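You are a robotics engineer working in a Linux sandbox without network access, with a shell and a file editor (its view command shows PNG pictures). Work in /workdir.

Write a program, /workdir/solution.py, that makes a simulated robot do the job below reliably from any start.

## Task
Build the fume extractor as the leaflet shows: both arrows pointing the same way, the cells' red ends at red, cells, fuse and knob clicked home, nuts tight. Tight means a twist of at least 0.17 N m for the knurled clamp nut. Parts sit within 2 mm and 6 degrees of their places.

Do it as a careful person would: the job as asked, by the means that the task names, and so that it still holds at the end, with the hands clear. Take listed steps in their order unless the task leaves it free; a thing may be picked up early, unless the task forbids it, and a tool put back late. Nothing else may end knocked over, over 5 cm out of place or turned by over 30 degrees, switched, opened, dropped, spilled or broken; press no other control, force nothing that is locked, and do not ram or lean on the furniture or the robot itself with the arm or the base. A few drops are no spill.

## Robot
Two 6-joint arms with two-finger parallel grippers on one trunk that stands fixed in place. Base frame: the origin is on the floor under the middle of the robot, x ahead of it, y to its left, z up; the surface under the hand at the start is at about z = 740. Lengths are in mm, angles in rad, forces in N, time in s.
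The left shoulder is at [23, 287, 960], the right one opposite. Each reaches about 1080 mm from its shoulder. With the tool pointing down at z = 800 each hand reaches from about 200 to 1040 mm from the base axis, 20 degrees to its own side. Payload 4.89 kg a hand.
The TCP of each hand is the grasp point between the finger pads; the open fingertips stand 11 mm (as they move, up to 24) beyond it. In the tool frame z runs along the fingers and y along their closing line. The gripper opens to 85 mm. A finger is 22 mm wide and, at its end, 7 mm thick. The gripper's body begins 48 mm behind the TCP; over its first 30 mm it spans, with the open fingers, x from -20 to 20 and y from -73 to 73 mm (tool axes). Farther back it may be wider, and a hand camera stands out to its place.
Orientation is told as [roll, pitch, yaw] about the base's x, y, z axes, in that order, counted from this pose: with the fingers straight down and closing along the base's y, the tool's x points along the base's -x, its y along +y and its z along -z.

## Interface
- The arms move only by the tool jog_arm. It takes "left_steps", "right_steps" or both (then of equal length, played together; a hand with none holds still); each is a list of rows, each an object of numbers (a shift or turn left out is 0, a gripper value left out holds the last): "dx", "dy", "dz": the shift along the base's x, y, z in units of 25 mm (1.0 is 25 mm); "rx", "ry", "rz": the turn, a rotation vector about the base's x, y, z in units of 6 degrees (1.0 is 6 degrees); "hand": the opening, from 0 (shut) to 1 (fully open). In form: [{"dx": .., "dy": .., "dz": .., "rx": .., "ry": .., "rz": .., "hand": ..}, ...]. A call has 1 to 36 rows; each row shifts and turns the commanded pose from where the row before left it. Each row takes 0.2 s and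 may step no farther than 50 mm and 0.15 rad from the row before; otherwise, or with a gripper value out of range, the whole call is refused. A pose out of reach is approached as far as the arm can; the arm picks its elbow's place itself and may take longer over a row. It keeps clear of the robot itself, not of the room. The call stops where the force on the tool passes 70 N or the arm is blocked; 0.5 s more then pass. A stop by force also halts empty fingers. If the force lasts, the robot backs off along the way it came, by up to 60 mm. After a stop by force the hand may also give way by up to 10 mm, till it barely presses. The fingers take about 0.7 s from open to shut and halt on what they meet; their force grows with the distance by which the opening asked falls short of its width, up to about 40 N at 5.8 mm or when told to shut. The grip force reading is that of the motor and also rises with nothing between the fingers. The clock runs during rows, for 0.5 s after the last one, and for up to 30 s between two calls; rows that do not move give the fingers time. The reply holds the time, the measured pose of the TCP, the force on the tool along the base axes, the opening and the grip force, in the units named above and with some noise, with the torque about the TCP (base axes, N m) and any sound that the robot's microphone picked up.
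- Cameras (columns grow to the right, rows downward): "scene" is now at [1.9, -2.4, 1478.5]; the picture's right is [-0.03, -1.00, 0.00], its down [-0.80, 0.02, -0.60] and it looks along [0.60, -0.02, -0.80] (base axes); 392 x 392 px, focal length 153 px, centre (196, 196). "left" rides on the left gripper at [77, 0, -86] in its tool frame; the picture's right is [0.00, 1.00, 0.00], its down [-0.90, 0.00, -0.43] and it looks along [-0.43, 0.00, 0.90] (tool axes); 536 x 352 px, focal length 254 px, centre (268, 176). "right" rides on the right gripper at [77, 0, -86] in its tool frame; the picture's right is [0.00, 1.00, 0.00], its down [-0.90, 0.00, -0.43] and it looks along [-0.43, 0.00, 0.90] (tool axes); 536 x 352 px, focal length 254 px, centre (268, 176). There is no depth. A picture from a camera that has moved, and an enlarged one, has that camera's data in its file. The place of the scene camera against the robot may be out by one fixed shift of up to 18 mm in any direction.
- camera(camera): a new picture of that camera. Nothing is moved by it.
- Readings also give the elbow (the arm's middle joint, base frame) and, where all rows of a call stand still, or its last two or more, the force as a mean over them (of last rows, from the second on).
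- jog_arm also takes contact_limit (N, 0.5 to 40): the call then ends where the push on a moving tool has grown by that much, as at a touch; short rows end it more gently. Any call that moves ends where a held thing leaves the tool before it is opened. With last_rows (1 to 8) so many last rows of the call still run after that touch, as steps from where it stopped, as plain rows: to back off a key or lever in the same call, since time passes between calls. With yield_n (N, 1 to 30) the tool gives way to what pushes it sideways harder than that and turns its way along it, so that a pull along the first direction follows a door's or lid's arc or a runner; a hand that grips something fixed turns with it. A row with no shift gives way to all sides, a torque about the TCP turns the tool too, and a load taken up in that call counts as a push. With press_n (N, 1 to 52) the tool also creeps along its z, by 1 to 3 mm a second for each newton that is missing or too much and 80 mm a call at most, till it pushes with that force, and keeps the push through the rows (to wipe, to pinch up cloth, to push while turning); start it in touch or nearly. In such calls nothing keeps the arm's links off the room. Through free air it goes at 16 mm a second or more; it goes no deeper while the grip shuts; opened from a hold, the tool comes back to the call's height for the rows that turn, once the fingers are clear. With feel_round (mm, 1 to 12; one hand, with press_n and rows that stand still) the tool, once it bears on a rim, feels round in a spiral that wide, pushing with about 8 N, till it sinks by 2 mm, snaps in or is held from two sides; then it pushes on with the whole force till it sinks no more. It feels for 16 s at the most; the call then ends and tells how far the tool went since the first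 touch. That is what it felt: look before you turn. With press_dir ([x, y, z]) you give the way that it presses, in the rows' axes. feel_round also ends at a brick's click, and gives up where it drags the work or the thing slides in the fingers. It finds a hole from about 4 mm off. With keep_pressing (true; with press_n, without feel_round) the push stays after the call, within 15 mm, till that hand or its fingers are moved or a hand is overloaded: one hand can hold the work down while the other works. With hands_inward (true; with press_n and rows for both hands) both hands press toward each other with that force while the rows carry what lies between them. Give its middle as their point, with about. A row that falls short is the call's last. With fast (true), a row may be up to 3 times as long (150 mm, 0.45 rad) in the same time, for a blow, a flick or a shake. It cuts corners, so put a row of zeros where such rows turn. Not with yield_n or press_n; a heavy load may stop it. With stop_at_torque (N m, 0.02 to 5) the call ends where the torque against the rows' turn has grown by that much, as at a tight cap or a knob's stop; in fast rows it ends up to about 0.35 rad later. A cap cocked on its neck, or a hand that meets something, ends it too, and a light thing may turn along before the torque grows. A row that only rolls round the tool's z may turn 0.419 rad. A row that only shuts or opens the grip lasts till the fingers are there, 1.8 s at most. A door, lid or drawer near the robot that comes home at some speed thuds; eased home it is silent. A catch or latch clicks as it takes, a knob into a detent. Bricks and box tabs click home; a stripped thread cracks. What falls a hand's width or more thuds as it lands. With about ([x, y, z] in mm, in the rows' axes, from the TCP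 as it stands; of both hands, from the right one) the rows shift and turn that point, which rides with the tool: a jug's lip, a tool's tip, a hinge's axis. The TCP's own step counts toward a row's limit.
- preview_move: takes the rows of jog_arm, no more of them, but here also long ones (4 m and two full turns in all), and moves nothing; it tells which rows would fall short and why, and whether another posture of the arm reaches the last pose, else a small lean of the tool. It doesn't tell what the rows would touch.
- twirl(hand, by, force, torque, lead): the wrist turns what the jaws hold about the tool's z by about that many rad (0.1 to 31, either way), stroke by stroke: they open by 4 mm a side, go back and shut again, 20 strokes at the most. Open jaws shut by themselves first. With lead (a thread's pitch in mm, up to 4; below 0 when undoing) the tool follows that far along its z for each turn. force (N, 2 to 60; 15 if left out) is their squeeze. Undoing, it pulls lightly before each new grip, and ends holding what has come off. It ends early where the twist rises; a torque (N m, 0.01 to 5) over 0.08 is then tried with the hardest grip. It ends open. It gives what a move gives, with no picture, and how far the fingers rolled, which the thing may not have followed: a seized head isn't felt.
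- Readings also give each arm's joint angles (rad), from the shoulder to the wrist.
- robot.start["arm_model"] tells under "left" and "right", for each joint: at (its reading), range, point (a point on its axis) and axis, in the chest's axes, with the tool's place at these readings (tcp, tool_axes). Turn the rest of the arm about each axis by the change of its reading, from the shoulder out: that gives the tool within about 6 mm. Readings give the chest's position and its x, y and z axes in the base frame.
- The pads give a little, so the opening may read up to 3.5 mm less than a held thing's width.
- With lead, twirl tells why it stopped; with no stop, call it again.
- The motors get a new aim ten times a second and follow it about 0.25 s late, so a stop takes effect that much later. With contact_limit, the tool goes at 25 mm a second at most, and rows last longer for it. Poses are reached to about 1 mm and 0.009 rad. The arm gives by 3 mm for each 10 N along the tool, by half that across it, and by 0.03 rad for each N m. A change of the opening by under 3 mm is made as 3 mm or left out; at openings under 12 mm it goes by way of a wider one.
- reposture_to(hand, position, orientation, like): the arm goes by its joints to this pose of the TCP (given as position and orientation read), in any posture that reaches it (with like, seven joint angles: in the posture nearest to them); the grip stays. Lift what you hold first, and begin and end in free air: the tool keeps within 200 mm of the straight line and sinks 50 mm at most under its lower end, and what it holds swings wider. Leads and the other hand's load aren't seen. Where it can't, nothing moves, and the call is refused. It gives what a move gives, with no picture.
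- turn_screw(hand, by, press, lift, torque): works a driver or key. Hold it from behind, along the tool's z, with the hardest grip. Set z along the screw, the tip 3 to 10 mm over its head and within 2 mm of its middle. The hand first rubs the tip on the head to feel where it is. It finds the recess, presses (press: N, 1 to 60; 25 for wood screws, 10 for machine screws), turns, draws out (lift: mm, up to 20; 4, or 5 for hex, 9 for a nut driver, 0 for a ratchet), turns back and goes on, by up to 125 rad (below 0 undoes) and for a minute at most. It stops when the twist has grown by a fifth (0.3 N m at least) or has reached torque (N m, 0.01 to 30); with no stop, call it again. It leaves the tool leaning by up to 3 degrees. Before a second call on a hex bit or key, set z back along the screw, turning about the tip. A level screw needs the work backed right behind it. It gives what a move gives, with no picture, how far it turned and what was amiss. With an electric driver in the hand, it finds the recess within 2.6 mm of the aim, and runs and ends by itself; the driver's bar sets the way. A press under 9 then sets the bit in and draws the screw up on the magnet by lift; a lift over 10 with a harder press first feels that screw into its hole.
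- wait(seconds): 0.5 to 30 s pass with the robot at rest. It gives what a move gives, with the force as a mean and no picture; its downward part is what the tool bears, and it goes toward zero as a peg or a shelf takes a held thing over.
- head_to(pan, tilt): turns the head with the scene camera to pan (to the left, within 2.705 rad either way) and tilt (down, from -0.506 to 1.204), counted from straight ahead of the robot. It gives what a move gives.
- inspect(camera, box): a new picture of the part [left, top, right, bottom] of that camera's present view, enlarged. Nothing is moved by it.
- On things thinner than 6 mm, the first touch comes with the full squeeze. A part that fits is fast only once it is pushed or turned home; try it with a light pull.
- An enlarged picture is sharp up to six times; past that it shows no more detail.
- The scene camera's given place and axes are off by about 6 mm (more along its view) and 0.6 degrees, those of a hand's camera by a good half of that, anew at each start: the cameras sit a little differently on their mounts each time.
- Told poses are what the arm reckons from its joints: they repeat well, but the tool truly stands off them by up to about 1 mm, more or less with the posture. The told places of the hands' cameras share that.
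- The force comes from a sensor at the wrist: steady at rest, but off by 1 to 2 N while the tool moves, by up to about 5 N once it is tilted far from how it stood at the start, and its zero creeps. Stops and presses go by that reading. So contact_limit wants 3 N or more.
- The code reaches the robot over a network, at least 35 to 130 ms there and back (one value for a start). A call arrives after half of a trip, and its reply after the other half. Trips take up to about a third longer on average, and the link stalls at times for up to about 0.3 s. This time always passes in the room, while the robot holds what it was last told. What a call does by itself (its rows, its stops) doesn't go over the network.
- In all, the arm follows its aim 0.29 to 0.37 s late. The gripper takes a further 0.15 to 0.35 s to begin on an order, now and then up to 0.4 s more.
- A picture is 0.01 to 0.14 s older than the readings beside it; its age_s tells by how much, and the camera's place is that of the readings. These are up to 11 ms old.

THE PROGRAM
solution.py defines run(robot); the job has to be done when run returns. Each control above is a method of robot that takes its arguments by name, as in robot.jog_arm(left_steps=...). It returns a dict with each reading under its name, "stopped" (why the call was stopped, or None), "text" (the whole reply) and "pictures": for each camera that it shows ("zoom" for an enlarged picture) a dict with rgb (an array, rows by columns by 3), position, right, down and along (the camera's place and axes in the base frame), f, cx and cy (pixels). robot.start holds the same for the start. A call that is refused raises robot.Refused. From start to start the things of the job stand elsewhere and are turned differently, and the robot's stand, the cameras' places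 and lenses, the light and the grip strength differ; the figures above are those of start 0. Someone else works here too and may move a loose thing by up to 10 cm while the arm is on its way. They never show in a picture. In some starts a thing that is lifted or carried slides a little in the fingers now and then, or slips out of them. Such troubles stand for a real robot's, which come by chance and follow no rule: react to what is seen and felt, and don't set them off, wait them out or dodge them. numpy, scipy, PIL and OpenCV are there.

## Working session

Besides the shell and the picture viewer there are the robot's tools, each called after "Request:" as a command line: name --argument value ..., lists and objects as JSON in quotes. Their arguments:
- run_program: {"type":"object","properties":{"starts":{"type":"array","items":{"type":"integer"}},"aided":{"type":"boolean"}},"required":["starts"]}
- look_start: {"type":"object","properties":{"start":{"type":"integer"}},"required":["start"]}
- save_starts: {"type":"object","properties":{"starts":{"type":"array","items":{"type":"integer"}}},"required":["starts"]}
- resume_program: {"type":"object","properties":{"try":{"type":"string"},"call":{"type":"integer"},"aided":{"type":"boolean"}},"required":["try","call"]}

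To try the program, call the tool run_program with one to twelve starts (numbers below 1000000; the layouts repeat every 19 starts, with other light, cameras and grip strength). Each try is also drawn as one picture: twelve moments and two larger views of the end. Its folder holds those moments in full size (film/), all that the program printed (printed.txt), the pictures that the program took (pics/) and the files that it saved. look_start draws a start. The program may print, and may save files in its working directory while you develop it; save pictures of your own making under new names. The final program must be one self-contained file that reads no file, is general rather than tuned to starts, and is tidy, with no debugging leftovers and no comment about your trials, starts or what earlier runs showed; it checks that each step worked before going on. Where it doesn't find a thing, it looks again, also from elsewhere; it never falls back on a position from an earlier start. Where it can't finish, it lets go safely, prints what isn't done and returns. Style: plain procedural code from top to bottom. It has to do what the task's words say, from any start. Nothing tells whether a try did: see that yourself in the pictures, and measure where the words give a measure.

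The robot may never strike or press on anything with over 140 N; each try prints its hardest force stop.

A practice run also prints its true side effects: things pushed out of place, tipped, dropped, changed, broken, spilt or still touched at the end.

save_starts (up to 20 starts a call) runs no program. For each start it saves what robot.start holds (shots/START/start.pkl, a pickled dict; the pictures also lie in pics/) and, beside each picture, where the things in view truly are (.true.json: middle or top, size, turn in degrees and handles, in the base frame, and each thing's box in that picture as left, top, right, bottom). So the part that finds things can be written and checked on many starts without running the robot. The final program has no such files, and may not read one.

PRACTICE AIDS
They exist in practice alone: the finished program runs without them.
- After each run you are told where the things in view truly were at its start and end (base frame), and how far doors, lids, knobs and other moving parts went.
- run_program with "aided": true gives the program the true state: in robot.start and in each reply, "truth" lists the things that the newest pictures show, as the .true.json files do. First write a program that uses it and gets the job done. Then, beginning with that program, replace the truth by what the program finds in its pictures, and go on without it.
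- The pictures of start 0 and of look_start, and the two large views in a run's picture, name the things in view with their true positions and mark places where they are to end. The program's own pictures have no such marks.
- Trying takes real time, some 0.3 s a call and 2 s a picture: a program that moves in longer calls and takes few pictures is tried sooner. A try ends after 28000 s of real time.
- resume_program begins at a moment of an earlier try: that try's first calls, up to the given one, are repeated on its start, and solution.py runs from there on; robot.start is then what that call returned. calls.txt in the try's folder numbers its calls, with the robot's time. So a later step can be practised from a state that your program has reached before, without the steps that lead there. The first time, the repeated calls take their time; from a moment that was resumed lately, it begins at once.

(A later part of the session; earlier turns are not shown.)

```bash
cd /workdir && head -40 mon.txt | tail -24; grep -v "jog_arm" runs/012_start7/log.txt | cut -c1-190 | head -150
```

```text
05:23:08

  PID USER      PR  NI    VIRT    RES    SHR S  %CPU  %MEM     TIME+ COMMAND
 3192 agent     20   0  538648 144196  59192 S  44.6   3.5   0:02.44 python3.13
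    1 root      10 -10   70040  16452   9900 S   5.0   0.4   0:17.14 process_a+
    2 root      20   0       0      0      0 S   0.0   0.0   0:00.00 kthreadd
    3 root      20   0       0      0      0 S   0.0   0.0   0:00.00 pool_work+
    4 root       0 -20       0      0      0 I   0.0   0.0   0:00.00 kworker/R+
05:23:38

  PID USER      PR  NI    VIRT    RES    SHR S  %CPU  %MEM     TIME+ COMMAND
 3199 agent     20   0  546460 152472  59780 R  94.0   3.7   0:07.19 python3.13
 3192 agent     20   0  541392 147276  59640 R  64.3   3.6   0:06.92 python3.13
 3183 agent     20   0  540696 148004  61032 R  24.7   3.6   0:07.70 python3.13
    1 root      10 -10   71300  17764   9900 S   4.9   0.4   0:17.43 process_a+
    2 root      20   0       0      0      0 S   0.0   0.0   0:00.00 kthreadd
05:24:08

  PID USER      PR  NI    VIRT    RES    SHR S  %CPU  %MEM     TIME+ COMMAND
 3192 agent     20   0  551160 158596  61100 R  92.2   3.9   0:18.99 python3.13
 3199 agent     20   0  552412 159992  61240 R  48.5   3.9   0:19.89 python3.13
 3183 agent     20   0  548196 155564  61032 R  43.7   3.8   0:19.98 python3.13
    1 root      10 -10   71212  17856   9900 S   0.0   0.4   0:17.66 process_a+
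    2 root      20   0       0      0      0 S   0.0   0.0   0:00.00 kthreadd
[   8.8 c7] housing right 0.8 [-2.66  2.29  2.54  0.04  0.45 -0.19]
[  11.6 c9] housing right 0.69 [-2.43  2.15  2.89  0.11  0.39 -0.19]
[  14.5 c11] housing right 0.77 [-1.87  1.97  2.91  0.04  0.36 -0.23]
[  17.5 c13] housing right 0.72 [-1.81  2.29  3.21  0.22  0.35 -0.19]
[  20.4 c15] housing right 0.77 [-1.91  2.95  2.8   0.37  0.21 -0.19]
[  27.9 c19] housing left 0.73 [ 0.   -1.47 -1.71  0.02 -0.1   0.09]
[  30.8 c21] housing left 0.61 [ 0.79 -1.72 -1.3  -0.01  0.13  0.03]
[  33.6 c23] housing left 0.71 [ 0.97 -0.79 -1.84  0.04 -0.05  0.08]
[  36.7 c25] housing left 0.64 [ 0.91 -0.08 -1.27 -0.05  0.11  0.06]
[  39.6 c27] housing left 0.74 [ 0.06  0.05 -1.45  0.02 -0.11  0.05]
[  39.6 c28] ======= fan
[  39.6 c28] >> survey fan
[  43.8 c31] recognise cell 1 w 0.80 sup 0.86 col 0.93 n 169 at [ -75.06 -163.33    5.16] up [-0.17 -0.05  0.98] 1.6s o001_r_cell.jpg
[  43.8 c32] recognise cell 1 w 0.77 sup 0.84 col 0.92 n 84 at [ -31.22 -166.69   -0.89] up [ 0.  -0.1  1. ] 1.7s o002_r_cell.jpg
[  43.8 c33] recognise carbon filter 1 w 0.86 sup 0.86 col 1.00 n 302 at [-122.45  162.06   24.87] up [ 0.02 -0.01  1.  ] 1.5s o003_r_carbon_filter.jpg
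[  43.8 c34] recognise cover 1 w 0.32 sup 0.34 col 0.96 n 249 at [  59.88 -155.27   26.65] up [-0.11 -0.03  0.99] 1.5s o004_r_cover.jpg
[  43.8 c35] recognise cover 1 w 0.16 sup 0.32 col 0.50 n 107 at [118.42 149.91  11.42] up [0.06 0.18 0.98] 1.6s o005_r_cover.jpg
[  43.8 c36] recognise cover 1 w 0.25 sup 0.29 col 0.89 n 257 at [-59.82 171.01   9.26] up [-0.34  0.03  0.94] 0.9s o006_r_cover.jpg
[  43.8 c37] recognise cover 1 w 0.03 sup 0.10 col 0.34 n 320 at [-145.51 -171.97    1.38] up [0.1  0.09 0.99] 1.8s o007_r_cover.jpg
[  43.8 c38] recognise fan 1 w 0.14 sup 0.31 col 0.45 n 256 at [  92.92 -138.61   13.87] up [-0.13 -0.96 -0.24] 2.2s o008_r_fan.jpg
[  43.8 c39] recognise fan 1 w 0.83 sup 0.83 col 0.99 n 270 at [-29.42 159.66  28.99] up [-0. -0.  1.] 2.4s o009_r_fan.jpg
[  43.8 c40] recognise knob 1 w 0.61 sup 0.68 col 0.89 n 196 at [-137.69  -79.29    9.77] up [-0.11  0.03  0.99] 1.7s o010_r_knob.jpg
[  43.8 c41] recognise fuse 1 w 0.93 sup 0.93 col 1.00 n 199 at [-205.87   90.82  -12.53] up [ 0.99  0.03 -0.11] 1.6s o011_r_fuse.jpg
[  43.8 c42] recognise nut 1 w 0.11 sup 0.51 col 0.21 n 147 at [  19.47 -115.64    8.14] up [ 0.96 -0.02  0.29] 1.4s o012_r_nut.jpg
[  43.8 c43] recognise nut 1 w 0.10 sup 0.27 col 0.36 n 174 at [  96.41 -113.31    6.36] up [0.99 0.14 0.05] 1.6s o013_r_nut.jpg
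[  43.8 c44] recognise nut 1 w 0.22 sup 0.29 col 0.77 n 93 at [-108.66  138.04   10.75] up [ 1.   -0.02  0.06] 0.8s o014_r_nut.jpg
[  43.8 c45] recognise nut 1 w 0.07 sup 0.60 col 0.11 n 169 at [105.32 137.94  13.67] up [ 0.99 -0.15  0.06] 1.2s o015_r_nut.jpg
[  43.8 c46] recognise nut 1 w 0.08 sup 0.51 col 0.15 n 147 at [  19.66 -115.78    7.72] up [ 0.96 -0.01  0.29] 0.9s o016_r_nut.jpg
[  43.8 c47] recognise nut 1 w 0.06 sup 0.34 col 0.17 n 130 at [ 100.17 -118.32    5.2 ] up [ 0.99  0.01 -0.11] 1.1s o017_r_nut.jpg
[  43.8 c48] recognise nut 1 w 0.29 sup 0.33 col 0.88 n 72 at [-110.81  141.1    -1.09] up [-0.08  0.17  0.98] 0.9s o018_r_nut.jpg
[  43.8 c49] recognise nut 1 w 0.10 sup 0.63 col 0.15 n 150 at [107.61 139.01  10.54] up [ 0.99 -0.15  0.05] 0.9s o019_r_nut.jpg
[  43.8 c50] recognise pleated filter 1 w 0.60 sup 0.60 col 1.00 n 87 at [ 90.19 155.58  12.95] up [0.05 0.16 0.99] 1.2s o020_r_pleated_filter.jpg
[  43.8 c51] recognise wire guard 1 w 0.79 sup 0.79 col 1.00 n 366 at [-79.32 159.83  28.81] up [ 0. -0.  1.] 2.5s o021_r_wire_guard.jpg
[  43.8 c52] recognise wire guard 1 w 0.74 sup 0.81 col 0.91 n 273 at [-135.95  143.42   44.21] up [ 0.24 -0.17  0.96] 1.3s o022_r_wire_guard.jpg
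[  71.0 c55] recognise dust filter 1 w 0.97 sup 0.97 col 1.00 n 122 at [ 22.43 153.16  17.49] up [-0.14  0.02  0.99] 1.0s o023_r_dust_filter.jpg
[  71.0 c56] recognise cover 1 w 0.12 sup 0.19 col 0.64 n 196 at [ 25.69 125.04   7.97] up [0.15 0.34 0.93] 1.0s o024_r_cover.jpg
[  71.0 c57] recognise cover 1 w 0.25 sup 0.36 col 1.00 n 42 at [65.68 -2.68 -7.7 ] up [ 0.18 -0.2   0.96] 0.9s o025_r_cover.jpg
[  71.0 c58] recognise cover 1 w 0.08 sup 0.25 col 0.33 n 138 at [ 25.09 433.06  -0.83] up [0.3  0.11 0.95] 0.6s o026_r_cover.jpg
[  71.0 c59] recognise nut 1 w 0.50 sup 0.59 col 0.85 n 148 at [-10.88 154.15  11.42] up [1.   0.09 0.01] 0.8s o027_r_nut.jpg
[  71.0 c60] recognise nut 1 w 0.39 sup 0.40 col 0.98 n 105 at [ 37.87 149.4   18.17] up [ 0.99 -0.   -0.11] 1.2s o028_r_nut.jpg
[  82.4 c64] recognise cover 1 w 0.68 sup 0.68 col 1.00 n 480 at [  66.51 -158.97   21.43] up [-0.01 -0.01  1.  ] 1.2s o029_r_cover.jpg
[  82.4 c64] << survey None
[  82.4 c64] >> study fan
[  93.8 c69] recognise fan 2 w 0.81 sup 0.82 col 0.99 n 540 at [-30.82 159.78  30.18] up [-0.01  0.    1.  ] 0.5s o030_r_fan.jpg
[  93.8 c69] recognise fan 2 w 0.81 sup 0.82 col 0.99 n 540 at [-30.81 159.78  30.18] up [-0.01  0.    1.  ] 3.5s o031_r_fan.jpg
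[  93.8 c69] << study True
[  93.8 c69] plan fan 0.2s cost 5.6 left hold 0 take 3.5 short 0 wide 37
[  93.8 c69] >> take fan
[ 105.6 c72] settle fan w 0.90 sup 0.90 col 1.00 n 248 moved [ 0.28 -0.24 -0.48 -0.09 -0.31  0.63] o032_fan.jpg
[ 111.7 c76] << take True
[ 111.7 c76] >> put_in fan
[ 119.1 c80] housing left 0.76 [ 0.11  0.12 -0.09 -0.07  0.02 -0.02]
[ 119.1 c82] housing right 0.71 [ 0.84 -0.43  2.14  0.06  0.1  -0.03]
[ 119.1 c82] settle fan w 0.84 sup 0.88 col 0.96 n 564 moved [ 0.32 -0.08 -0.47 -0.39 -0.32 -0.13] o033_fan.jpg
[ 119.1 c82] settle fan w 0.84 sup 0.88 col 0.96 n 564 moved [ 0.32 -0.08 -0.47 -0.39 -0.32 -0.13] o034_fan.jpg
[ 119.1 c82] hold True change in tool [-0.1   0.2   0.47  0.39 -0.32  0.14]
[ 119.1 c82] >> line_up 
[ 122.9 c85] housing left 0.75 [-0.04 -0.25 -0.11  0.03  0.02 -0.03]
[ 122.9 c87] housing right 0.71 [ 0.91 -0.17  2.18  0.03  0.07  0.01]
[ 122.9 c87] settle fan w 0.82 sup 0.86 col 0.95 n 560 moved [-0.06 -0.02 -0.07 -0.07  0.16 -0.03] o035_fan.jpg
[ 122.9 c87] settle fan w 0.82 sup 0.86 col 0.95 n 560 moved [-0.06 -0.02 -0.07 -0.07  0.16 -0.03] o036_fan.jpg
[ 122.9 c87] hold True change in tool [-0.06  0.03  0.07  0.07  0.16  0.03]
[ 126.3 c90] housing left 0.76 [-0.08 -0.01 -0.21  0.   -0.01  0.01]
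[ 126.3 c92] housing right 0.71 [ 0.97 -0.18  2.43  0.02  0.08  0.  ]
[ 126.3 c92] settle fan w 0.83 sup 0.88 col 0.94 n 563 moved [ 0.07  0.01 -0.1   0.03 -0.   -0.09] o037_fan.jpg
[ 126.3 c92] settle fan w 0.83 sup 0.88 col 0.94 n 563 moved [ 0.07  0.01 -0.1   0.03 -0.   -0.09] o038_fan.jpg
[ 126.3 c92] hold True change in tool [-0.07 -0.01  0.1  -0.03 -0.    0.09]
[ 130.0 c95] housing left 0.75 [-0.04 -0.03 -0.03 -0.05 -0.02 -0.  ]
[ 130.0 c97] housing right 0.71 [ 1.05 -0.04  2.43  0.06  0.12 -0.01]
[ 130.0 c97] settle fan w 0.83 sup 0.87 col 0.95 n 561 moved [-0.08  0.03  0.13  0.02 -0.09  0.06] o039_fan.jpg
[ 130.0 c97] settle fan w 0.83 sup 0.87 col 0.95 n 561 moved [-0.08  0.03  0.13  0.02 -0.09  0.06] o040_fan.jpg
[ 130.0 c97] hold True change in tool [ 0.15  0.02 -0.13 -0.02 -0.09 -0.06]
[ 133.6 c100] housing left 0.76 [ 0.19  0.16  0.14  0.03  0.05 -0.  ]
[ 133.6 c102] housing right 0.71 [ 0.85 -0.25  2.33  0.04  0.07 -0.  ]
[ 133.6 c102] settle fan w 0.84 sup 0.88 col 0.96 n 559 moved [ 0.1  -0.04 -0.11 -0.07  0.12 -0.05] o041_fan.jpg
[ 133.6 c102] settle fan w 0.84 sup 0.88 col 0.96 n 559 moved [ 0.1  -0.04 -0.11 -0.07  0.12 -0.05] o042_fan.jpg
[ 133.6 c102] hold True change in tool [-0.19  0.    0.11  0.07  0.12  0.05]
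[ 133.6 c102] << line_up True
[ 133.6 c102] >> sink 
[ 142.2 c105] << sink -0.07566534000545744
[ 144.8 c107] << put_in True
[ 144.8 c107] >> study fan
[ 151.0 c112] recognise fan 2 w 0.76 sup 0.88 col 0.86 n 400 at [ 32.25 -35.67  34.15] up [ 0. -0.  1.] 1.0s o043_r_fan.jpg
[ 151.0 c112] recognise fan 2 w 0.76 sup 0.88 col 0.86 n 400 at [ 32.25 -35.67  34.15] up [ 0. -0.  1.] 3.9s o044_r_fan.jpg
[ 151.0 c112] << study True
[ 151.0 c113] housing left 0.75 [-0.3  -0.57 -0.01  0.05 -0.15  0.1 ]
[ 151.0 c113] ======= done fan True [0.64 0.41 0.24]
[ 151.0 c113] ======= dust filter
[ 151.0 c113] >> study dust filter
[ 162.6 c117] recognise dust filter 2 w 0.80 sup 0.84 col 0.96 n 404 at [ 21.88 160.25  29.49] up [-0.01 -0.01  1.  ] 0.5s o045_r_dust_filter.jpg
[ 162.6 c117] recognise dust filter 2 w 0.80 sup 0.84 col 0.96 n 404 at [ 21.88 160.26  29.49] up [-0.01 -0.01  1.  ] 2.3s o046_r_dust_filter.jpg
[ 162.6 c117] << study True
[ 162.6 c117] plan dust filter 0.4s cost 5.3 left hold 0 take 3.2 short 0 wide 18
[ 162.6 c117] >> take dust filter
[ 173.6 c120] settle dust filter w 0.88 sup 0.93 col 0.95 n 158 moved [ 0.29 -0.65 -0.03 -0.17  0.03  0.71] o047_dust_filter.jpg
[ 179.8 c124] << take True
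[ 179.8 c124] >> put_in dust filter
[ 185.7 c128] housing left 0.76 [ 0.08  0.86 -0.03 -0.02  0.16 -0.02]
[ 185.7 c130] housing right 0.68 [ 1.09 -0.79  2.44  0.02  0.05 -0.02]
[ 185.7 c130] settle dust filter w 0.65 sup 0.79 col 0.83 n 439 moved [ 0.06  0.35 -0.91 -0.1   0.36  0.43] o048_dust_filter.jpg
[ 185.7 c130] settle dust filter w 0.65 sup 0.79 col 0.83 n 439 moved [ 0.06  0.35 -0.91 -0.1   0.36  0.43] o049_dust_filter.jpg
[ 185.7 c130] hold True change in tool [-0.3   0.42  0.91  0.1   0.36 -0.43]
[ 185.7 c130] >> line_up 
[ 189.2 c133] housing left 0.75 [-0.13 -0.18  0.17  0.03 -0.06 -0.  ]
[ 189.2 c135] housing right 0.69 [ 1.25 -0.49  2.27 -0.01  0.12 -0.03]
[ 189.2 c135] settle dust filter w 0.68 sup 0.82 col 0.83 n 437 moved [ 0.01 -0.    0.06  0.08 -0.09 -0.1 ] o050_dust_filter.jpg
[ 189.2 c135] settle dust filter w 0.68 sup 0.82 col 0.83 n 437 moved [ 0.02 -0.01 -1.12  0.08 -0.09 -0.11] o051_dust_filter.jpg
[ 189.2 c135] hold True change in tool [ 0.05 -0.06 -0.06 -0.08 -0.09  0.1 ]
[ 192.6 c138] housing left 0.76 [ 0.08 -0.09  0.02 -0.01 -0.01 -0.01]
[ 192.6 c140] housing right 0.69 [ 1.17 -0.44  2.29 -0.01  0.1  -0.02]
[ 192.6 c140] settle dust filter w 0.66 sup 0.81 col 0.82 n 439 moved [0.07 0.04 0.   0.1  0.07 0.06] o052_dust_filter.jpg
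[ 192.6 c140] settle dust filter w 0.66 sup 0.81 col 0.82 n 439 moved [ 0.08  0.03 -1.18  0.09  0.06  0.04] o053_dust_filter.jpg
[ 192.6 c140] hold True change in tool [-0.12 -0.02 -0.   -0.09  0.07 -0.06]
[ 192.6 c140] << line_up True
[ 192.6 c140] >> sink 
[ 201.7 c143] << sink -0.06208733802986899
[ 204.4 c145] << put_in True
[ 204.4 c145] >> study dust filter
[ 210.7 c150] recognise dust filter 2 w 0.81 sup 0.92 col 0.88 n 355 at [32.2  44.83 34.36] up [ 0.   -0.01  1.  ] 0.5s o054_r_dust_filter.jpg
[ 210.7 c150] recognise dust filter 2 w 0.81 sup 0.92 col 0.88 n 355 at [32.2  44.83 34.36] up [ 0.   -0.01  1.  ] 2.4s o055_r_dust_filter.jpg
[ 210.7 c150] << study True
[ 210.7 c151] housing left 0.71 [-0.05 -0.42  0.14 -0.02 -0.11 -0.  ]
[ 210.7 c151] ======= done dust filter True [0.47 0.32 0.71]
[ 210.7 c151] ======= pleated filter
[ 210.7 c151] >> study pleated filter
[ 221.4 c155] recognise pleated filter 2 w 0.29 sup 0.37 col 0.78 n 486 at [ 91.14 147.83  19.13] up [0.12 0.14 0.98] 0.5s o056_r_pleated_filter.jpg
[ 221.4 c155] recognise pleated filter 2 w 0.60 sup 0.60 col 1.00 n 429 at [109.48 159.82  41.79] up [ 0.02 -0.07  1.  ] 2.3s o057_r_pleated_filter.jpg
[ 221.4 c155] << study True
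[ 221.4 c155] plan pleated filter 0.6s cost 29.5 left hold 0 take 3.5 short 0 wide 26
[ 221.4 c155] >> take pleated filter
[ 228.8 c158] settle pleated filter w 0.45 sup 0.47 col 0.95 n 184 moved [-1.52  1.59 -0.14 -0.1   0.05 -0.15] o058_pleated_filter.jpg
[ 234.7 c162] << take False
[ 234.7 c162] >> put_down pleated filter
[ 237.4 c164] << put_down None
[ 237.4 c164] >> survey pleated filter
[ 241.0 c167] recognise cell 1 w 0.77 sup 0.83 col 0.93 n 175 at [ -75.33 -162.97    6.03] up [-0.25 -0.04  0.97] 1.2s o059_r_cell.jpg
[ 241.0 c168] recognise cell 1 w 0.76 sup 0.83 col 0.92 n 196 at [ -35.18 -162.13    7.99] up [-0.12 -0.03  0.99] 1.1s o060_r_cell.jpg
[ 241.0 c169] recognise carbon filter 1 w 0.86 sup 0.86 col 1.00 n 340 at [-122.83  161.68   27.17] up [ 0.03 -0.02  1.  ] 0.9s o061_r_carbon_filter.jpg
[ 241.0 c170] recognise cover 1 w 0.43 sup 0.45 col 0.96 n 249 at [  57.59 -152.32   31.95] up [-0.03  0.02  1.  ] 0.9s o062_r_cover.jpg
[ 241.0 c171] recognise knob 1 w 0.71 sup 0.73 col 0.97 n 158 at [-136.92  -79.63    9.22] up [-0.01  0.    1.  ] 0.9s o063_r_knob.jpg
[ 241.0 c172] recognise fuse 1 w 0.93 sup 0.93 col 1.00 n 199 at [-206.01   90.47  -10.74] up [ 1.    0.   -0.09] 1.0s o064_r_fuse.jpg
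[ 241.0 c173] recognise nut 1 w 0.22 sup 0.29 col 0.74 n 95 at [-108.88  136.96   13.17] up [ 1.   -0.02  0.05] 1.0s o065_r_nut.jpg
[ 241.0 c174] recognise nut 1 w 0.13 sup 0.74 col 0.18 n 135 at [111.66 141.54  10.06] up [ 1.    0.06 -0.07] 1.2s o066_r_nut.jpg
[ 241.0 c175] recognise nut 1 w 0.08 sup 0.62 col 0.30 n 26 at [ 60.45 145.87  10.47] up [0.98 0.2  0.08] 0.9s o067_r_nut.jpg
[ 241.0 c176] recognise nut 1 w 0.00 sup 0.66 col 0.00 n 132 at [-51.53 165.6    7.  ] up [ 0.94  0.01 -0.33] 1.5s o068_r_nut.jpg
[ 241.0 c177] recognise nut 1 w 0.23 sup 0.30 col 0.76 n 92 at [-108.28  138.47    9.89] up [ 1.   -0.02  0.05] 1.3s o069_r_nut.jpg
[ 241.0 c178] recognise nut 1 w 0.13 sup 0.52 col 0.24 n 155 at [104.64 132.06  22.6 ] up [ 1.   -0.01 -0.06] 1.3s o070_r_nut.jpg
[ 241.0 c179] recognise nut 1 w 0.09 sup 0.70 col 0.30 n 25 at [ 60.35 146.05  10.45] up [0.98 0.2  0.08] 1.1s o071_r_nut.jpg
[ 241.0 c180] recognise nut 1 w 0.23 sup 0.61 col 0.38 n 129 at [123.92 135.44   5.36] up [ 0.98  0.16 -0.07] 1.2s o072_r_nut.jpg
[ 241.0 c181] recognise pleated filter 1 w 0.94 sup 0.94 col 1.00 n 113 at [125.01 168.64  26.94] up [0.01 0.19 0.98] 1.5s o073_r_pleated_filter.jpg
```

```bash
cd /workdir && grep -v "jog_arm" runs/012_start7/log.txt | cut -c1-170 | sed -n '150,175p'; grep -v "jog_arm" runs/012_start7/log.txt | tail -14 | cut -c1-170; echo; grep -A42 "======= inlet guard" runs/012_start6/log.txt | cut -c1-210
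```

```text
[ 241.0 c181] recognise pleated filter 1 w 0.94 sup 0.94 col 1.00 n 113 at [125.01 168.64  26.94] up [0.01 0.19 0.98] 1.5s o073_r_pleated_filter.jpg
[ 241.0 c182] recognise wire guard 1 w 0.79 sup 0.79 col 1.00 n 364 at [-79.11 160.55  27.87] up [ 0.   -0.01  1.  ] 1.8s o074_r_wire_guard.jpg
[ 241.0 c183] recognise wire guard 1 w 0.79 sup 0.79 col 1.00 n 274 at [-135.2   144.44   38.89] up [ 0.21 -0.16  0.96] 1.3s o075_r_wire_guard.jpg
[ 263.8 c186] recognise nut 1 w 0.40 sup 0.53 col 0.75 n 102 at [-119.3   176.26   11.6 ] up [ 0.99 -0.01  0.14] 1.4s o076_r_nut.jpg
[ 263.8 c187] recognise nut 1 w 0.56 sup 0.60 col 0.93 n 89 at [-119.86  154.85   12.02] up [0.98 0.01 0.19] 1.3s o077_r_nut.jpg
[ 263.8 c187] << survey None
[ 263.8 c187] >> study pleated filter
[ 273.6 c191] recognise pleated filter 2 w 0.79 sup 0.79 col 1.00 n 604 at [116.89 161.26  36.33] up [0.   0.22 0.98] 0.5s o078_r_pleated_filter.jpg
[ 273.6 c191] recognise pleated filter 2 w 0.79 sup 0.79 col 1.00 n 603 at [116.89 161.25  36.33] up [0.   0.22 0.98] 2.3s o079_r_pleated_filter.jpg
[ 273.6 c191] << study True
[ 273.6 c191] plan pleated filter 0.2s cost 31.5 left hold 1 take 5.5 short 0 wide 26
[ 273.6 c191] >> take pleated filter
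[ 280.3 c194] settle pleated filter w 0.88 sup 0.88 col 1.00 n 184 moved [-0.21  0.18 -0.11  0.15  0.24  0.03] o080_pleated_filter.jpg
[ 286.4 c198] << take True
[ 286.4 c198] >> put_in pleated filter
[ 292.5 c202] housing left 0.73 [ 0.41  0.46 -0.51 -0.01  0.17 -0.01]
[ 292.5 c204] housing right 0.69 [ 0.78 -0.45  2.53  0.02  0.08 -0.04]
[ 292.5 c204] settle pleated filter w 0.86 sup 0.86 col 1.00 n 464 moved [-0.42 -0.22 -1.25 -0.37 -0.09  0.06] o081_pleated_filter.jpg
[ 292.5 c204] settle pleated filter w 0.86 sup 0.86 col 1.00 n 465 moved [-0.42 -0.22 -0.06 -0.37 -0.09  0.07] o082_pleated_filter.jpg
[ 292.5 c204] hold True change in tool [-0.48 -0.04  1.25 -0.37  0.09 -0.06]
[ 292.5 c204] >> line_up 
[ 296.5 c207] housing left 0.74 [-0.11  0.02  0.28  0.01 -0.01 -0.  ]
[ 296.5 c209] housing right 0.7 [ 0.88 -0.59  2.3  -0.    0.09 -0.04]
[ 296.5 c209] settle pleated filter w 0.81 sup 0.84 col 0.96 n 465 moved [-0.   -0.03 -0.04  0.01  0.03  0.23] o083_pleated_filter.jpg
[ 296.5 c209] settle pleated filter w 0.81 sup 0.84 col 0.96 n 465 moved [-0.   -0.03 -0.04  0.01  0.03  0.23] o084_pleated_filter.jpg
[ 296.5 c209] hold True change in tool [ 0.02  0.04  0.04  0.01 -0.04 -0.23]
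[ 324.0 c234] << study True
[ 324.0 c235] housing left 0.68 [-0.13  0.48  0.42  0.03 -0.16 -0.01]
[ 324.0 c235] ======= done pleated filter True [1.62 0.54 2.45]
[ 324.0 c235] ======= carbon filter
[ 324.0 c235] >> study carbon filter
[ 334.7 c239] recognise carbon filter 2 w 0.85 sup 0.87 col 0.97 n 386 at [-124.69  159.59   30.67] up [ 0. -0.  1.] 0.5s o093_r_carbon_filter.jpg
[ 334.7 c239] recognise carbon filter 2 w 0.85 sup 0.87 col 0.97 n 386 at [-124.69  159.59   30.68] up [ 0. -0.  1.] 2.2s o094_r_carbon_filter.jpg
[ 334.7 c239] << study True
[ 334.7 c239] plan carbon filter 0.8s None
[ 334.7 c239] >> turn_over carbon filter
[ 334.7 c239] plan carbon filter 0.2s None
[ 334.7 c239] plan carbon filter 0.3s None
[ 334.7 c239] << turn_over False
[ 334.7 c239] ======= done carbon filter False []

[ 393.7 c278] ======= inlet guard
[ 393.7 c278] >> study wire guard
[ 403.0 c279]    jog_arm 26  l p=[-162.7  397.7  404.7] o=[ -0.3 -34.8 -67.6] F=[0.7, 0.2, -1.1] M=[-0.1, 0.03, -0.1] w=85.2 g=0.1 
[ 406.2 c280]    jog_arm 12  r p=[ -35.1 -213.8  132. ] o=[  0.1 -15.2  -0.2] F=[0.2, -0.7, -1.3] M=[0.1, -0.01, -0.01] w=85.2 g=0.1 
[ 409.9 c282]    jog_arm 14  r p=[  -7.1 -185.4  132.2] o=[  0.1 -14.9 -89.9] F=[-0.5, 0.7, -0.8] M=[-0.14, -0.09, -0.01] w=85.2 g=0.1 
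[ 409.9 c283] recognise wire guard 2 w 0.15 sup 0.16 col 0.94 n 481 at [ -13.66 -205.47   22.44] up [ 0.07 -0.57  0.82] 0.5s o091_r_wire_guard.jpg
[ 409.9 c283] recognise wire guard 2 w 0.40 sup 0.47 col 0.86 n 651 at [   0.25 -198.26   19.07] up [0.08 0.11 0.99] 2.1s o092_r_wire_guard.jpg
[ 409.9 c283] << study True
[ 409.9 c283] plan wire guard 0.3s cost 38.3 right hold 0 take 4.1 short 0 wide 15
[ 409.9 c283] >> take wire guard
[ 414.4 c284]    jog_arm 4  r p=[   9.1 -200.6  112.7] o=[ -6.3   4.8 -76.3] F=[-1.2, 0.5, -0.3] M=[-0.09, -0.18, -0.01] w=15.2 g=0.1 
[ 417.1 c285]    jog_arm 10 {'contact_limit': 10} r p=[   8.  -200.8   76.8] o=[ -6.7   4.8 -76.4] F=[-1.0, 0.6, -0.2] M=[-0.09, -0.15, 0.02] w=15.2 g=0.0 
[ 417.1 c286] settle wire guard w 0.72 sup 0.72 col 1.00 n 311 moved [ 0.01 -0.32 -0.03 -0.22 -0.01  0.07] o093_wire_guard.jpg
[ 418.1 c287]    jog_arm 1  r p=[   7.9 -200.7   72. ] o=[ -6.7   4.8 -76.4] F=[-1.0, -0.1, -0.5] M=[-0.01, -0.14, 0.01] w=15.2 g=0.0 
[ 420.2 c288]    jog_arm 7 {'contact_limit': 6} r p=[   5.1 -199.2   57.5] o=[ -6.7   4.8 -76.4] F=[-0.7, 0.3, -0.1] M=[-0.05, -0.11, 0.0] w=15.2 g=0.0 
[ 421.4 c289]    jog_arm 1  r p=[   4.9 -199.2   57.5] o=[ -6.4   4.8 -76.8] F=[-1.3, 0.5, -0.3] M=[-0.08, -0.19, 0.0] w=0.0 g=30.3 
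[ 422.7 c290]    jog_arm 1  r p=[   4.9 -199.2   57.5] o=[ -6.4   4.8 -76.8] F=[-1.4, 0.5, -0.2] M=[-0.08, -0.22, -0.01] w=14.9 g=0.0 
[ 423.8 c291]    jog_arm 2  r p=[   6.6 -200.5   70.9] o=[ -6.4   4.8 -76.8] F=[-0.9, 0.1, -0.3] M=[-0.04, -0.13, -0.02] w=14.9 g=0.0 
[ 423.8 c291] << take False
[ 423.8 c291] >> study wire guard
[ 424.9 c292]    jog_arm 1  r p=[   6.5 -200.7  101.3] o=[ -6.3   4.8 -76.8] F=[-1.2, 0.5, -0.6] M=[-0.08, -0.15, -0.02] w=14.9 g=0.1 
[ 428.2 c293]    jog_arm 13  r p=[ -27.1 -197.6  124.6] o=[  0.  -15.2   0.1] F=[0.2, 0.2, -1.8] M=[-0.01, -0.03, -0.03] w=14.9 g=0.1 
[ 431.9 c295]    jog_arm 14  r p=[   0.  -168.6  125.2] o=[ -0.1 -15.  -89.8] F=[-0.5, 1.1, -0.7] M=[-0.17, -0.07, -0.02] w=14.9 g=0.0 
[ 431.9 c296] recognise wire guard 2 w 0.23 sup 0.27 col 0.88 n 482 at [   0.11 -197.55   17.26] up [0.01 0.18 0.98] 0.5s o094_r_wire_guard.jpg
[ 431.9 c296] recognise wire guard 2 w 0.41 sup 0.51 col 0.82 n 714 at [   3.27 -196.92   34.62] up [0.01 0.18 0.98] 1.9s o095_r_wire_guard.jpg
[ 431.9 c296] << study True
[ 431.9 c296] plan wire guard 0.3s cost 38.7 right hold 1 take 4.5 short 0 wide 15
[ 431.9 c296] >> take wire guard
[ 436.1 c297]    jog_arm 3  r p=[  14.3 -192.9  127.8] o=[-10.6   0.4 -75.4] F=[-0.9, 0.7, 0.2] M=[-0.1, -0.12, 0.02] w=14.9 g=0.1 
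[ 438.8 c298]    jog_arm 10 {'contact_limit': 10} r p=[  14.7 -195.3   92. ] o=[-10.7   0.3 -75.5] F=[-1.0, 0.8, -0.1] M=[-0.13, -0.15, 0.04] w=14.9 g=0.1 
[ 438.8 c299] settle wire guard w 0.82 sup 0.82 col 1.00 n 382 moved [-0.04 -0.09  0.02  0.24  0.01  0.05] o096_wire_guard.jpg
[ 439.9 c300]    jog_arm 1  r p=[  13.2 -194.7   87. ] o=[-10.6   0.8 -75.5] F=[-0.8, 0.7, -0.4] M=[-0.12, -0.11, 0.02] w=14.9 g=0.1 
[ 441.9 c301]    jog_arm 7 {'contact_limit': 6} r p=[  10.9 -194.    73. ] o=[-10.6   0.3 -75. ] F=[-0.9, 1.0, 0.0] M=[-0.15, -0.14, 0.03] w=14.9 g=0.1 
[ 443.2 c302]    jog_arm 1  r p=[  10.9 -194.    73.1] o=[-10.6   0.3 -75. ] F=[-1.1, 1.1, -0.1] M=[-0.16, -0.16, 0.03] w=0.0 g=32.9 
[ 444.5 c303]    jog_arm 1  r p=[  10.9 -194.    73. ] o=[-10.6   0.3 -75. ] F=[-0.9, 1.2, 0.0] M=[-0.19, -0.13, 0.05] w=14.9 g=0.2 
[ 445.8 c304]    jog_arm 3  r p=[  14.1 -193.1   86.3] o=[-10.6   0.3 -75. ] F=[-1.1, 0.4, -0.3] M=[-0.07, -0.14, -0.01] w=14.9 g=0.0 
[ 445.8 c304] << take False
[ 445.8 c304] >> study wire guard
[ 446.9 c305]    jog_arm 1  r p=[  13.1 -193.5  116.7] o=[-10.6   0.3 -75. ] F=[-1.1, 0.4, -0.3] M=[-0.1, -0.15, -0.01] w=14.9 g=0.1 
[ 450.0 c306]    jog_arm 12  r p=[ -24.8 -197.6  140.8] o=[ -0.4 -14.8  -0.1] F=[0.3, -0.4, -1.9] M=[0.06, -0.01, -0.02] w=14.9 g=0.0 
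[ 453.7 c308]    jog_arm 14  r p=[   4.6 -166.7  140.3] o=[  0.1 -14.9 -90.1] F=[-0.7, 1.3, -1.0] M=[-0.21, -0.12, 0.0] w=14.9 g=0.1 
[ 453.7 c309] recognise wire guard 2 w 0.40 sup 0.47 col 0.85 n 824 at [   3.04 -196.87   31.07] up [0.01 0.19 0.98] 0.4s o097_r_wire_guard.jpg
[ 453.7 c309] recognise wire guard 2 w 0.36 sup 0.42 col 0.87 n 693 at [   0.15 -194.31   20.34] up [0.15 0.19 0.97] 2.0s o098_r_wire_guard.jpg
```

```bash
cd /workdir && awk '/<< survey/{f=1} f' runs/012_start0/log.txt | grep -v "recognise.* 1 w" | cut -c1-200 | head -100
```

```text
[  88.5 c64] << survey None
[  88.5 c64] >> study fan
[  91.7 c65]    jog_arm 10  r p=[-160.3 -400.4  402.8] o=[  0.  -34.7  67.9] F=[-1.0, 0.8, -1.6] M=[0.03, -0.18, -0.11] w=85.0 g=0.0 
[  95.0 c66]    jog_arm 12  l p=[100.1 264.7 107.1] o=[  0.  -15.1  -0.1] F=[-0.4, 0.2, 0.0] M=[0.0, -0.06, -0.02] w=85.0 g=0.1 
[  98.8 c68]    jog_arm 14  l p=[129.1 293.9 106.9] o=[  0.1 -14.9 -89.9] F=[-0.5, 0.0, -0.2] M=[0.0, -0.1, 0.03] w=85.0 g=0.1 
[  98.8 c69] recognise fan 2 w 0.91 sup 0.95 col 0.96 n 794 at [128.78 264.21   1.53] up [-0. -1.  0.] 0.5s o030_r_fan.jpg
[  98.8 c69] recognise fan 2 w 0.91 sup 0.95 col 0.96 n 794 at [128.78 264.21   1.53] up [-0. -1.  0.] 3.2s o031_r_fan.jpg
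[  98.8 c69] << study True
[  98.8 c69] plan fan 0.6s None
[  98.8 c69] >> turn_over fan
[  98.8 c69] plan fan 0.3s cost 29.0 left hold 2 take 10.1 short 0 wide 72
[  98.8 c69] >> take fan
[ 106.4 c70]    jog_arm 12  l p=[101.9 268.2  67.5] o=[ -0.3 -35.1  -8.3] F=[-0.9, -0.2, -0.2] M=[0.07, -0.11, -0.01] w=72.4 g=0.1 
[ 108.9 c71]    jog_arm 9 {'contact_limit': 10} l p=[101.7 267.9  32.4] o=[ -0.2 -35.1  -8.3] F=[-1.1, 0.3, 0.0] M=[0.0, -0.14, -0.02] w=72.4 g=0.0 
[ 108.9 c72] settle fan w 0.93 sup 0.97 col 0.96 n 396 moved [ 0.13  0.34 -0.29  0.01  0.   -0.08] o032_fan.jpg
[ 110.1 c73]    jog_arm 1  l p=[105.6 268.4  27.7] o=[ -0.2 -35.1  -8.3] F=[-1.5, 0.4, 0.0] M=[-0.01, -0.16, -0.03] w=72.4 g=0.0 
[ 112.2 c74]    jog_arm 7 {'contact_limit': 6} l p=[113.1 265.9  16.3] o=[  0.3 -34.5  -8.6] F=[-1.9, 0.5, 0.5] M=[-0.04, -0.17, -0.03] w=72.4 g=0.0 
[ 114.5 c75]    jog_arm 1  l p=[113.1 266.   16.5] o=[  0.3 -34.6  -8.6] F=[-1.7, 0.8, 0.3] M=[-0.07, -0.17, -0.06] w=59.8 g=39.6 
[ 116.0 c76]    jog_arm 4  l p=[113.  266.2  38. ] o=[  0.3 -34.6  -8.6] F=[-1.5, 0.3, -1.4] M=[0.0, -0.23, -0.07] w=59.8 g=39.8 
[ 116.0 c76] << take True
[ 116.0 c76] >> put_down fan
[ 117.9 c77]    jog_arm 4  l p=[113.5 266.  143.1] o=[  0.3 -34.6  -8.6] F=[-1.2, -0.3, -1.0] M=[0.07, -0.16, 0.0] w=59.8 g=39.8 
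[ 121.0 c78]    jog_arm 12  l p=[-246.3  141.9  143.1] o=[ -0.5  55.2 -30.6] F=[1.7, -3.3, -1.3] M=[0.34, 0.19, -0.17] w=59.8 g=39.5 
[ 122.4 c79]    jog_arm 3  l p=[-247.   142.5   76.5] o=[ -0.2  55.5 -30.5] F=[1.4, -2.8, -1.2] M=[0.32, 0.2, -0.14] w=43.8 g=1.9 heard: thud | stopped in row 3 (left hand): the held thing left the to
[ 124.3 c80]    jog_arm 1  l p=[-246.9  142.5   76.8] o=[ -0.1  55.4 -30.4] F=[1.7, -2.9, -0.8] M=[0.32, 0.2, -0.13] w=72.1 g=0.1 
[ 125.6 c81]    jog_arm 3  l p=[-237.1  136.8   84.7] o=[ -0.1  55.4 -30.4] F=[1.4, -2.9, -1.8] M=[0.37, 0.29, -0.16] w=72.1 g=0.2 
[ 125.6 c81] << put_down None
[ 125.6 c81] << turn_over True
[ 125.6 c81] >> study fan
[ 127.1 c82]    jog_arm 2  l p=[-237.   137.2  130.1] o=[ -0.1  55.3 -30.4] F=[1.4, -2.9, -1.4] M=[0.37, 0.25, -0.17] w=72.1 g=0.2 
[ 130.2 c83]    jog_arm 12  l p=[-288.8  149.3  165.3] o=[ -0.1 -14.7  -0.1] F=[-0.1, 0.6, -0.3] M=[-0.04, -0.02, -0.04] w=72.1 g=0.0 
[ 134.0 c85]    jog_arm 14  l p=[-260.   179.3  166.6] o=[  0.  -15.  -89.8] F=[-0.6, 0.6, -0.4] M=[-0.08, -0.12, 0.03] w=72.1 g=0.0 
[ 134.0 c86] recognise fan 2 w 0.10 sup 0.17 col 0.61 n 825 at [-258.07  131.06   51.4 ] up [-0.09 -0.26  0.96] 0.5s o033_r_fan.jpg
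[ 134.0 c86] recognise fan 2 w 0.16 sup 0.28 col 0.56 n 823 at [-245.94  134.51   22.39] up [-0.03  0.24  0.97] 3.2s o034_r_fan.jpg
[ 134.0 c86] << study False
[ 134.0 c86] >> survey fan
[ 141.3 c87]    jog_arm 14  l p=[-125.9    0.2  275.5] o=[ 0. 10.  0.] F=[0.2, -0.2, -0.2] M=[0.04, 0.04, 0.0] w=84.7 g=0.1 
[ 165.2 c107]    jog_arm 11  l p=[  5.4 183.9 274.9] o=[  0.1  10.  -70.3] F=[0.4, -0.2, -0.4] M=[0.04, 0.05, 0.03] w=84.7 g=0.1 
[ 174.0 c114]    jog_arm 9  l p=[-161.9  399.1  403.5] o=[  0.  -35.1 -67.9] F=[-0.9, -0.4, -0.2] M=[0.09, -0.19, 0.07] w=84.7 g=0.0 
[ 176.9 c115]    jog_arm 10  r p=[   5.  -184.8  275. ] o=[ 0.1 10.  70. ] F=[0.0, -0.2, 0.1] M=[0.03, 0.01, 0.02] w=85.0 g=0.1 
[ 176.9 c117] << survey None
[ 176.9 c117] >> study fan
[ 181.9 c118]    jog_arm 12  r p=[-262.    98.6  107.2] o=[ -0.2 -15.    0.2] F=[0.5, -0.5, 0.8] M=[0.1, 0.12, 0.03] w=85.0 g=0.0 
[ 185.7 c120]    jog_arm 14  r p=[-233.   127.6  108.4] o=[  0.  -14.9 -90.1] F=[0.4, -0.3, 1.1] M=[0.07, 0.07, 0.0] w=85.0 g=0.0 
[ 185.7 c121] recognise fan 2 w 0.85 sup 0.86 col 0.99 n 856 at [-233.04   99.06    1.08] up [-0.  1. -0.] 0.6s o059_r_fan.jpg
[ 185.7 c121] recognise fan 2 w 0.85 sup 0.86 col 0.99 n 856 at [-233.04   99.06    1.08] up [-0.  1. -0.] 2.9s o060_r_fan.jpg
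[ 185.7 c121] << study True
[ 185.7 c121] plan fan 0.6s None
[ 185.7 c121] >> turn_over fan
[ 185.7 c121] plan fan 0.5s cost 28.8 right hold 9 take 9.9 short 0 wide 72
[ 185.7 c121] >> take fan
[ 195.6 c122]    jog_arm 22  r p=[-244.4   73.3   66.9] o=[  0.3 -34.8  67.5] F=[-1.3, 1.1, -1.5] M=[0.0, -0.2, -0.12] w=72.4 g=0.2 
[ 198.1 c123]    jog_arm 9 {'contact_limit': 10} r p=[-243.9   73.8   32.3] o=[ -0.2 -34.9  67.7] F=[-1.1, 0.4, -0.9] M=[0.04, -0.16, -0.09] w=72.4 g=0.0 
[ 198.1 c124] settle fan w 0.98 sup 0.98 col 1.00 n 364 moved [ 0.08 -0.33 -0.44  0.09 -0.02 -0.03] o061_fan.jpg
[ 199.2 c125]    jog_arm 1  r p=[-241.5   77.6   27.9] o=[ -0.2 -34.9  67.7] F=[-1.1, 0.4, -1.3] M=[0.07, -0.2, -0.09] w=72.4 g=0.0 
[ 201.3 c126]    jog_arm 7 {'contact_limit': 6} r p=[-239.1   84.7   15.1] o=[  0.1 -35.4  67.6] F=[-1.3, 0.5, -1.0] M=[0.03, -0.2, -0.12] w=72.4 g=0.0 
[ 203.6 c127]    jog_arm 1  r p=[-239.    84.6   15.3] o=[  0.3 -35.3  67.7] F=[-1.5, 0.4, -1.4] M=[0.06, -0.23, -0.11] w=59.8 g=39.5 
[ 205.2 c128]    jog_arm 4  r p=[-239.1   84.9   36.9] o=[  0.3 -35.2  67.7] F=[-1.2, 0.4, -2.5] M=[0.1, -0.21, -0.12] w=59.8 g=39.9 
[ 205.2 c128] << take True
[ 205.2 c128] >> put_down fan
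[ 206.4 c129]    jog_arm 1  r p=[-238.8   84.6   51.7] o=[  0.3 -35.2  67.7] F=[-1.5, 0.8, -2.5] M=[0.06, -0.24, -0.15] w=59.8 g=39.6 
[ 209.6 c130]    jog_arm 12  r p=[-253.6   87.5   77.3] o=[ 0.2 54.6 60.2] F=[2.4, 2.0, 0.4] M=[-0.05, 0.19, -0.12] w=59.8 g=39.6 
[ 212.3 c131]    jog_arm 10 {'contact_limit': 10} r p=[-252.4   86.8   42. ] o=[ 0.2 54.7 59.7] F=[2.5, 1.8, 1.2] M=[0.05, 0.15, -0.12] w=59.8 g=39.8 
[ 215.1 c132]    jog_arm 14 {'contact_limit': 3} r p=[-252.5   86.9   34.2] o=[ 0.1 54.7 59.6] F=[2.3, 2.0, 2.6] M=[-0.01, 0.11, -0.1] w=59.8 g=40.0 stopped in row 11 (right hand): the force on the to
[ 216.4 c133]    jog_arm 1  r p=[-252.5   86.9   34.2] o=[ 0.1 54.7 59.6] F=[2.5, 1.9, 1.7] M=[0.02, 0.16, -0.1] w=72.1 g=0.0 
[ 217.8 c134]    jog_arm 3  r p=[-246.2   96.7   42.1] o=[ 0.1 54.7 59.6] F=[2.4, 1.6, 1.0] M=[-0.02, 0.18, -0.14] w=72.1 g=0.0 
[ 217.8 c134] << put_down None
[ 217.8 c134] << turn_over True
[ 217.8 c134] >> study fan
[ 219.3 c135]    jog_arm 2  r p=[-246.5   96.6   87.2] o=[ 0.1 54.6 59.6] F=[2.3, 2.0, 1.0] M=[-0.06, 0.19, -0.11] w=72.1 g=0.1 
[ 222.8 c136]    jog_arm 14  r p=[-289.2   74.9  125.1] o=[  0.1 -15.    0.2] F=[0.4, -0.1, 0.4] M=[0.03, 0.09, 0.01] w=72.1 g=0.0 
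[ 226.6 c138]    jog_arm 14  r p=[-259.3  102.7  122.7] o=[ -0.1 -15.  -90. ] F=[0.4, -0.2, 0.8] M=[0.06, 0.09, 0.0] w=72.1 g=0.1 
[ 226.6 c139] recognise fan 2 w 0.82 sup 0.85 col 0.97 n 869 at [-259.87   74.56   18.5 ] up [-0.  0.  1.] 0.6s o062_r_fan.jpg
[ 226.6 c139] recognise fan 2 w 0.82 sup 0.85 col 0.97 n 869 at [-259.87   74.56   18.5 ] up [-0.  0.  1.] 3.0s o063_r_fan.jpg
[ 226.6 c139] << study True
[ 226.6 c139] plan fan 0.3s cost 4.8 right hold 0 take 2.8 short 0 wide 37
[ 226.6 c139] >> take fan
[ 232.9 c140]    jog_arm 8  r p=[-260.2   75.4  114.6] o=[  0.1   0.3 -30.4] F=[-0.2, 0.3, 0.2] M=[-0.05, 0.0, 0.01] w=36.8 g=0.1 
[ 235.7 c141]    jog_arm 10 {'contact_limit': 10} r p=[-260.1   74.8   79.3] o=[ -0.2  -0.1 -30.5] F=[-0.2, 0.2, 0.3] M=[-0.01, -0.02, 0.0] w=36.8 g=0.0 
[ 235.7 c142] settle fan w 0.97 sup 0.98 col 0.99 n 243 moved [ 0.11  0.29 -0.07 -0.04 -0.01 -0.07] o064_fan.jpg
[ 236.7 c143]    jog_arm 1  r p=[-259.9   74.4   73.5] o=[ -0.1  -0.1 -30.5] F=[0.0, 0.2, 0.2] M=[-0.03, 0.0, 0.01] w=36.8 g=0.0 
[ 238.8 c144]    jog_arm 7 {'contact_limit': 6} r p=[-258.9   74.4   59.3] o=[  0.1   0.1 -30.2] F=[-0.1, 0.5, 0.3] M=[-0.07, -0.01, 0.01] w=36.8 g=0.0 
[ 240.2 c145]    jog_arm 1  r p=[-258.9   74.4   59.4] o=[  0.1   0.  -30.2] F=[-0.1, 0.3, 0.6] M=[-0.07, -0.01, 0.01] w=24.8 g=39.8 
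[ 241.7 c146]    jog_arm 4  r p=[-259.2   74.8   81.2] o=[  0.1   0.1 -30.2] F=[-0.2, 0.4, -1.1] M=[-0.06, -0.02, 0.01] w=24.8 g=39.7 
[ 241.7 c146] << take True
[ 241.7 c146] >> put_in fan
[ 243.3 c147]    jog_arm 3  r p=[-259.    74.9  156.6] o=[  0.1   0.  -30.2] F=[-0.2, 0.4, -0.8] M=[-0.05, -0.01, 0.01] w=24.8 g=39.9 
[ 245.4 c148]    jog_arm 7  r p=[ 33.5 -36.2 155.6] o=[0.3 0.2 0.1] F=[-0.6, 0.2, -0.8] M=[-0.05, -0.08, 0.01] w=24.8 g=39.6 
[ 246.8 c149]    jog_arm 3  r p=[ 32.6 -35.  152. ] o=[0.2 0.1 0. ] F=[-0.1, 0.3, -0.5] M=[-0.06, 0.0, 0.01] w=24.8 g=39.6 
[ 246.8 c150] housing right 0.78 [ 0.27  0.08 -0.93 -0.07 -0.08 -0.12]
[ 246.8 c152] housing left 0.66 [-1.11  0.43  1.45 -0.04  0.07  0.09]
[ 246.8 c152] settle fan w 0.85 sup 0.86 col 0.99 n 544 moved [ 0.14 -0.12  0.25 -0.13 -0.05 -0.14] o065_fan.jpg
[ 246.8 c152] settle fan w 0.85 sup 0.86 col 0.99 n 544 moved [ 0.14 -0.12  0.25 -0.13 -0.05 -0.14] o066_fan.jpg
[ 246.8 c152] hold True change in tool [-0.11 -0.03 -0.25  0.13 -0.05  0.14]
[ 246.8 c152] >> line_up 
[ 248.9 c153]    jog_arm 1  r p=[ 32.2 -34.9 143. ] o=[-0.3 -0.4  0.5] F=[-0.2, 0.2, -0.3] M=[-0.03, -0.01, 0.02] w=24.8 g=40.0 
[ 250.8 c154]    jog_arm 5  r p=[ 32.3 -36.1 138.4] o=[0.3 0.2 0. ] F=[-0.5, 0.2, -0.7] M=[-0.03, -0.05, 0.01] w=24.8 g=39.5 
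[ 250.8 c155] housing right 0.77 [-0.18 -0.    0.15  0.    0.06  0.  ]
[ 250.8 c157] housing left 0.65 [-0.87  0.25  1.21 -0.04 -0.    0.08]
[ 250.8 c157] settle fan w 0.85 sup 0.86 col 0.99 n 541 moved [ 0.08 -0.05  0.02 -0.03 -0.03  0.01] o067_fan.jpg
```

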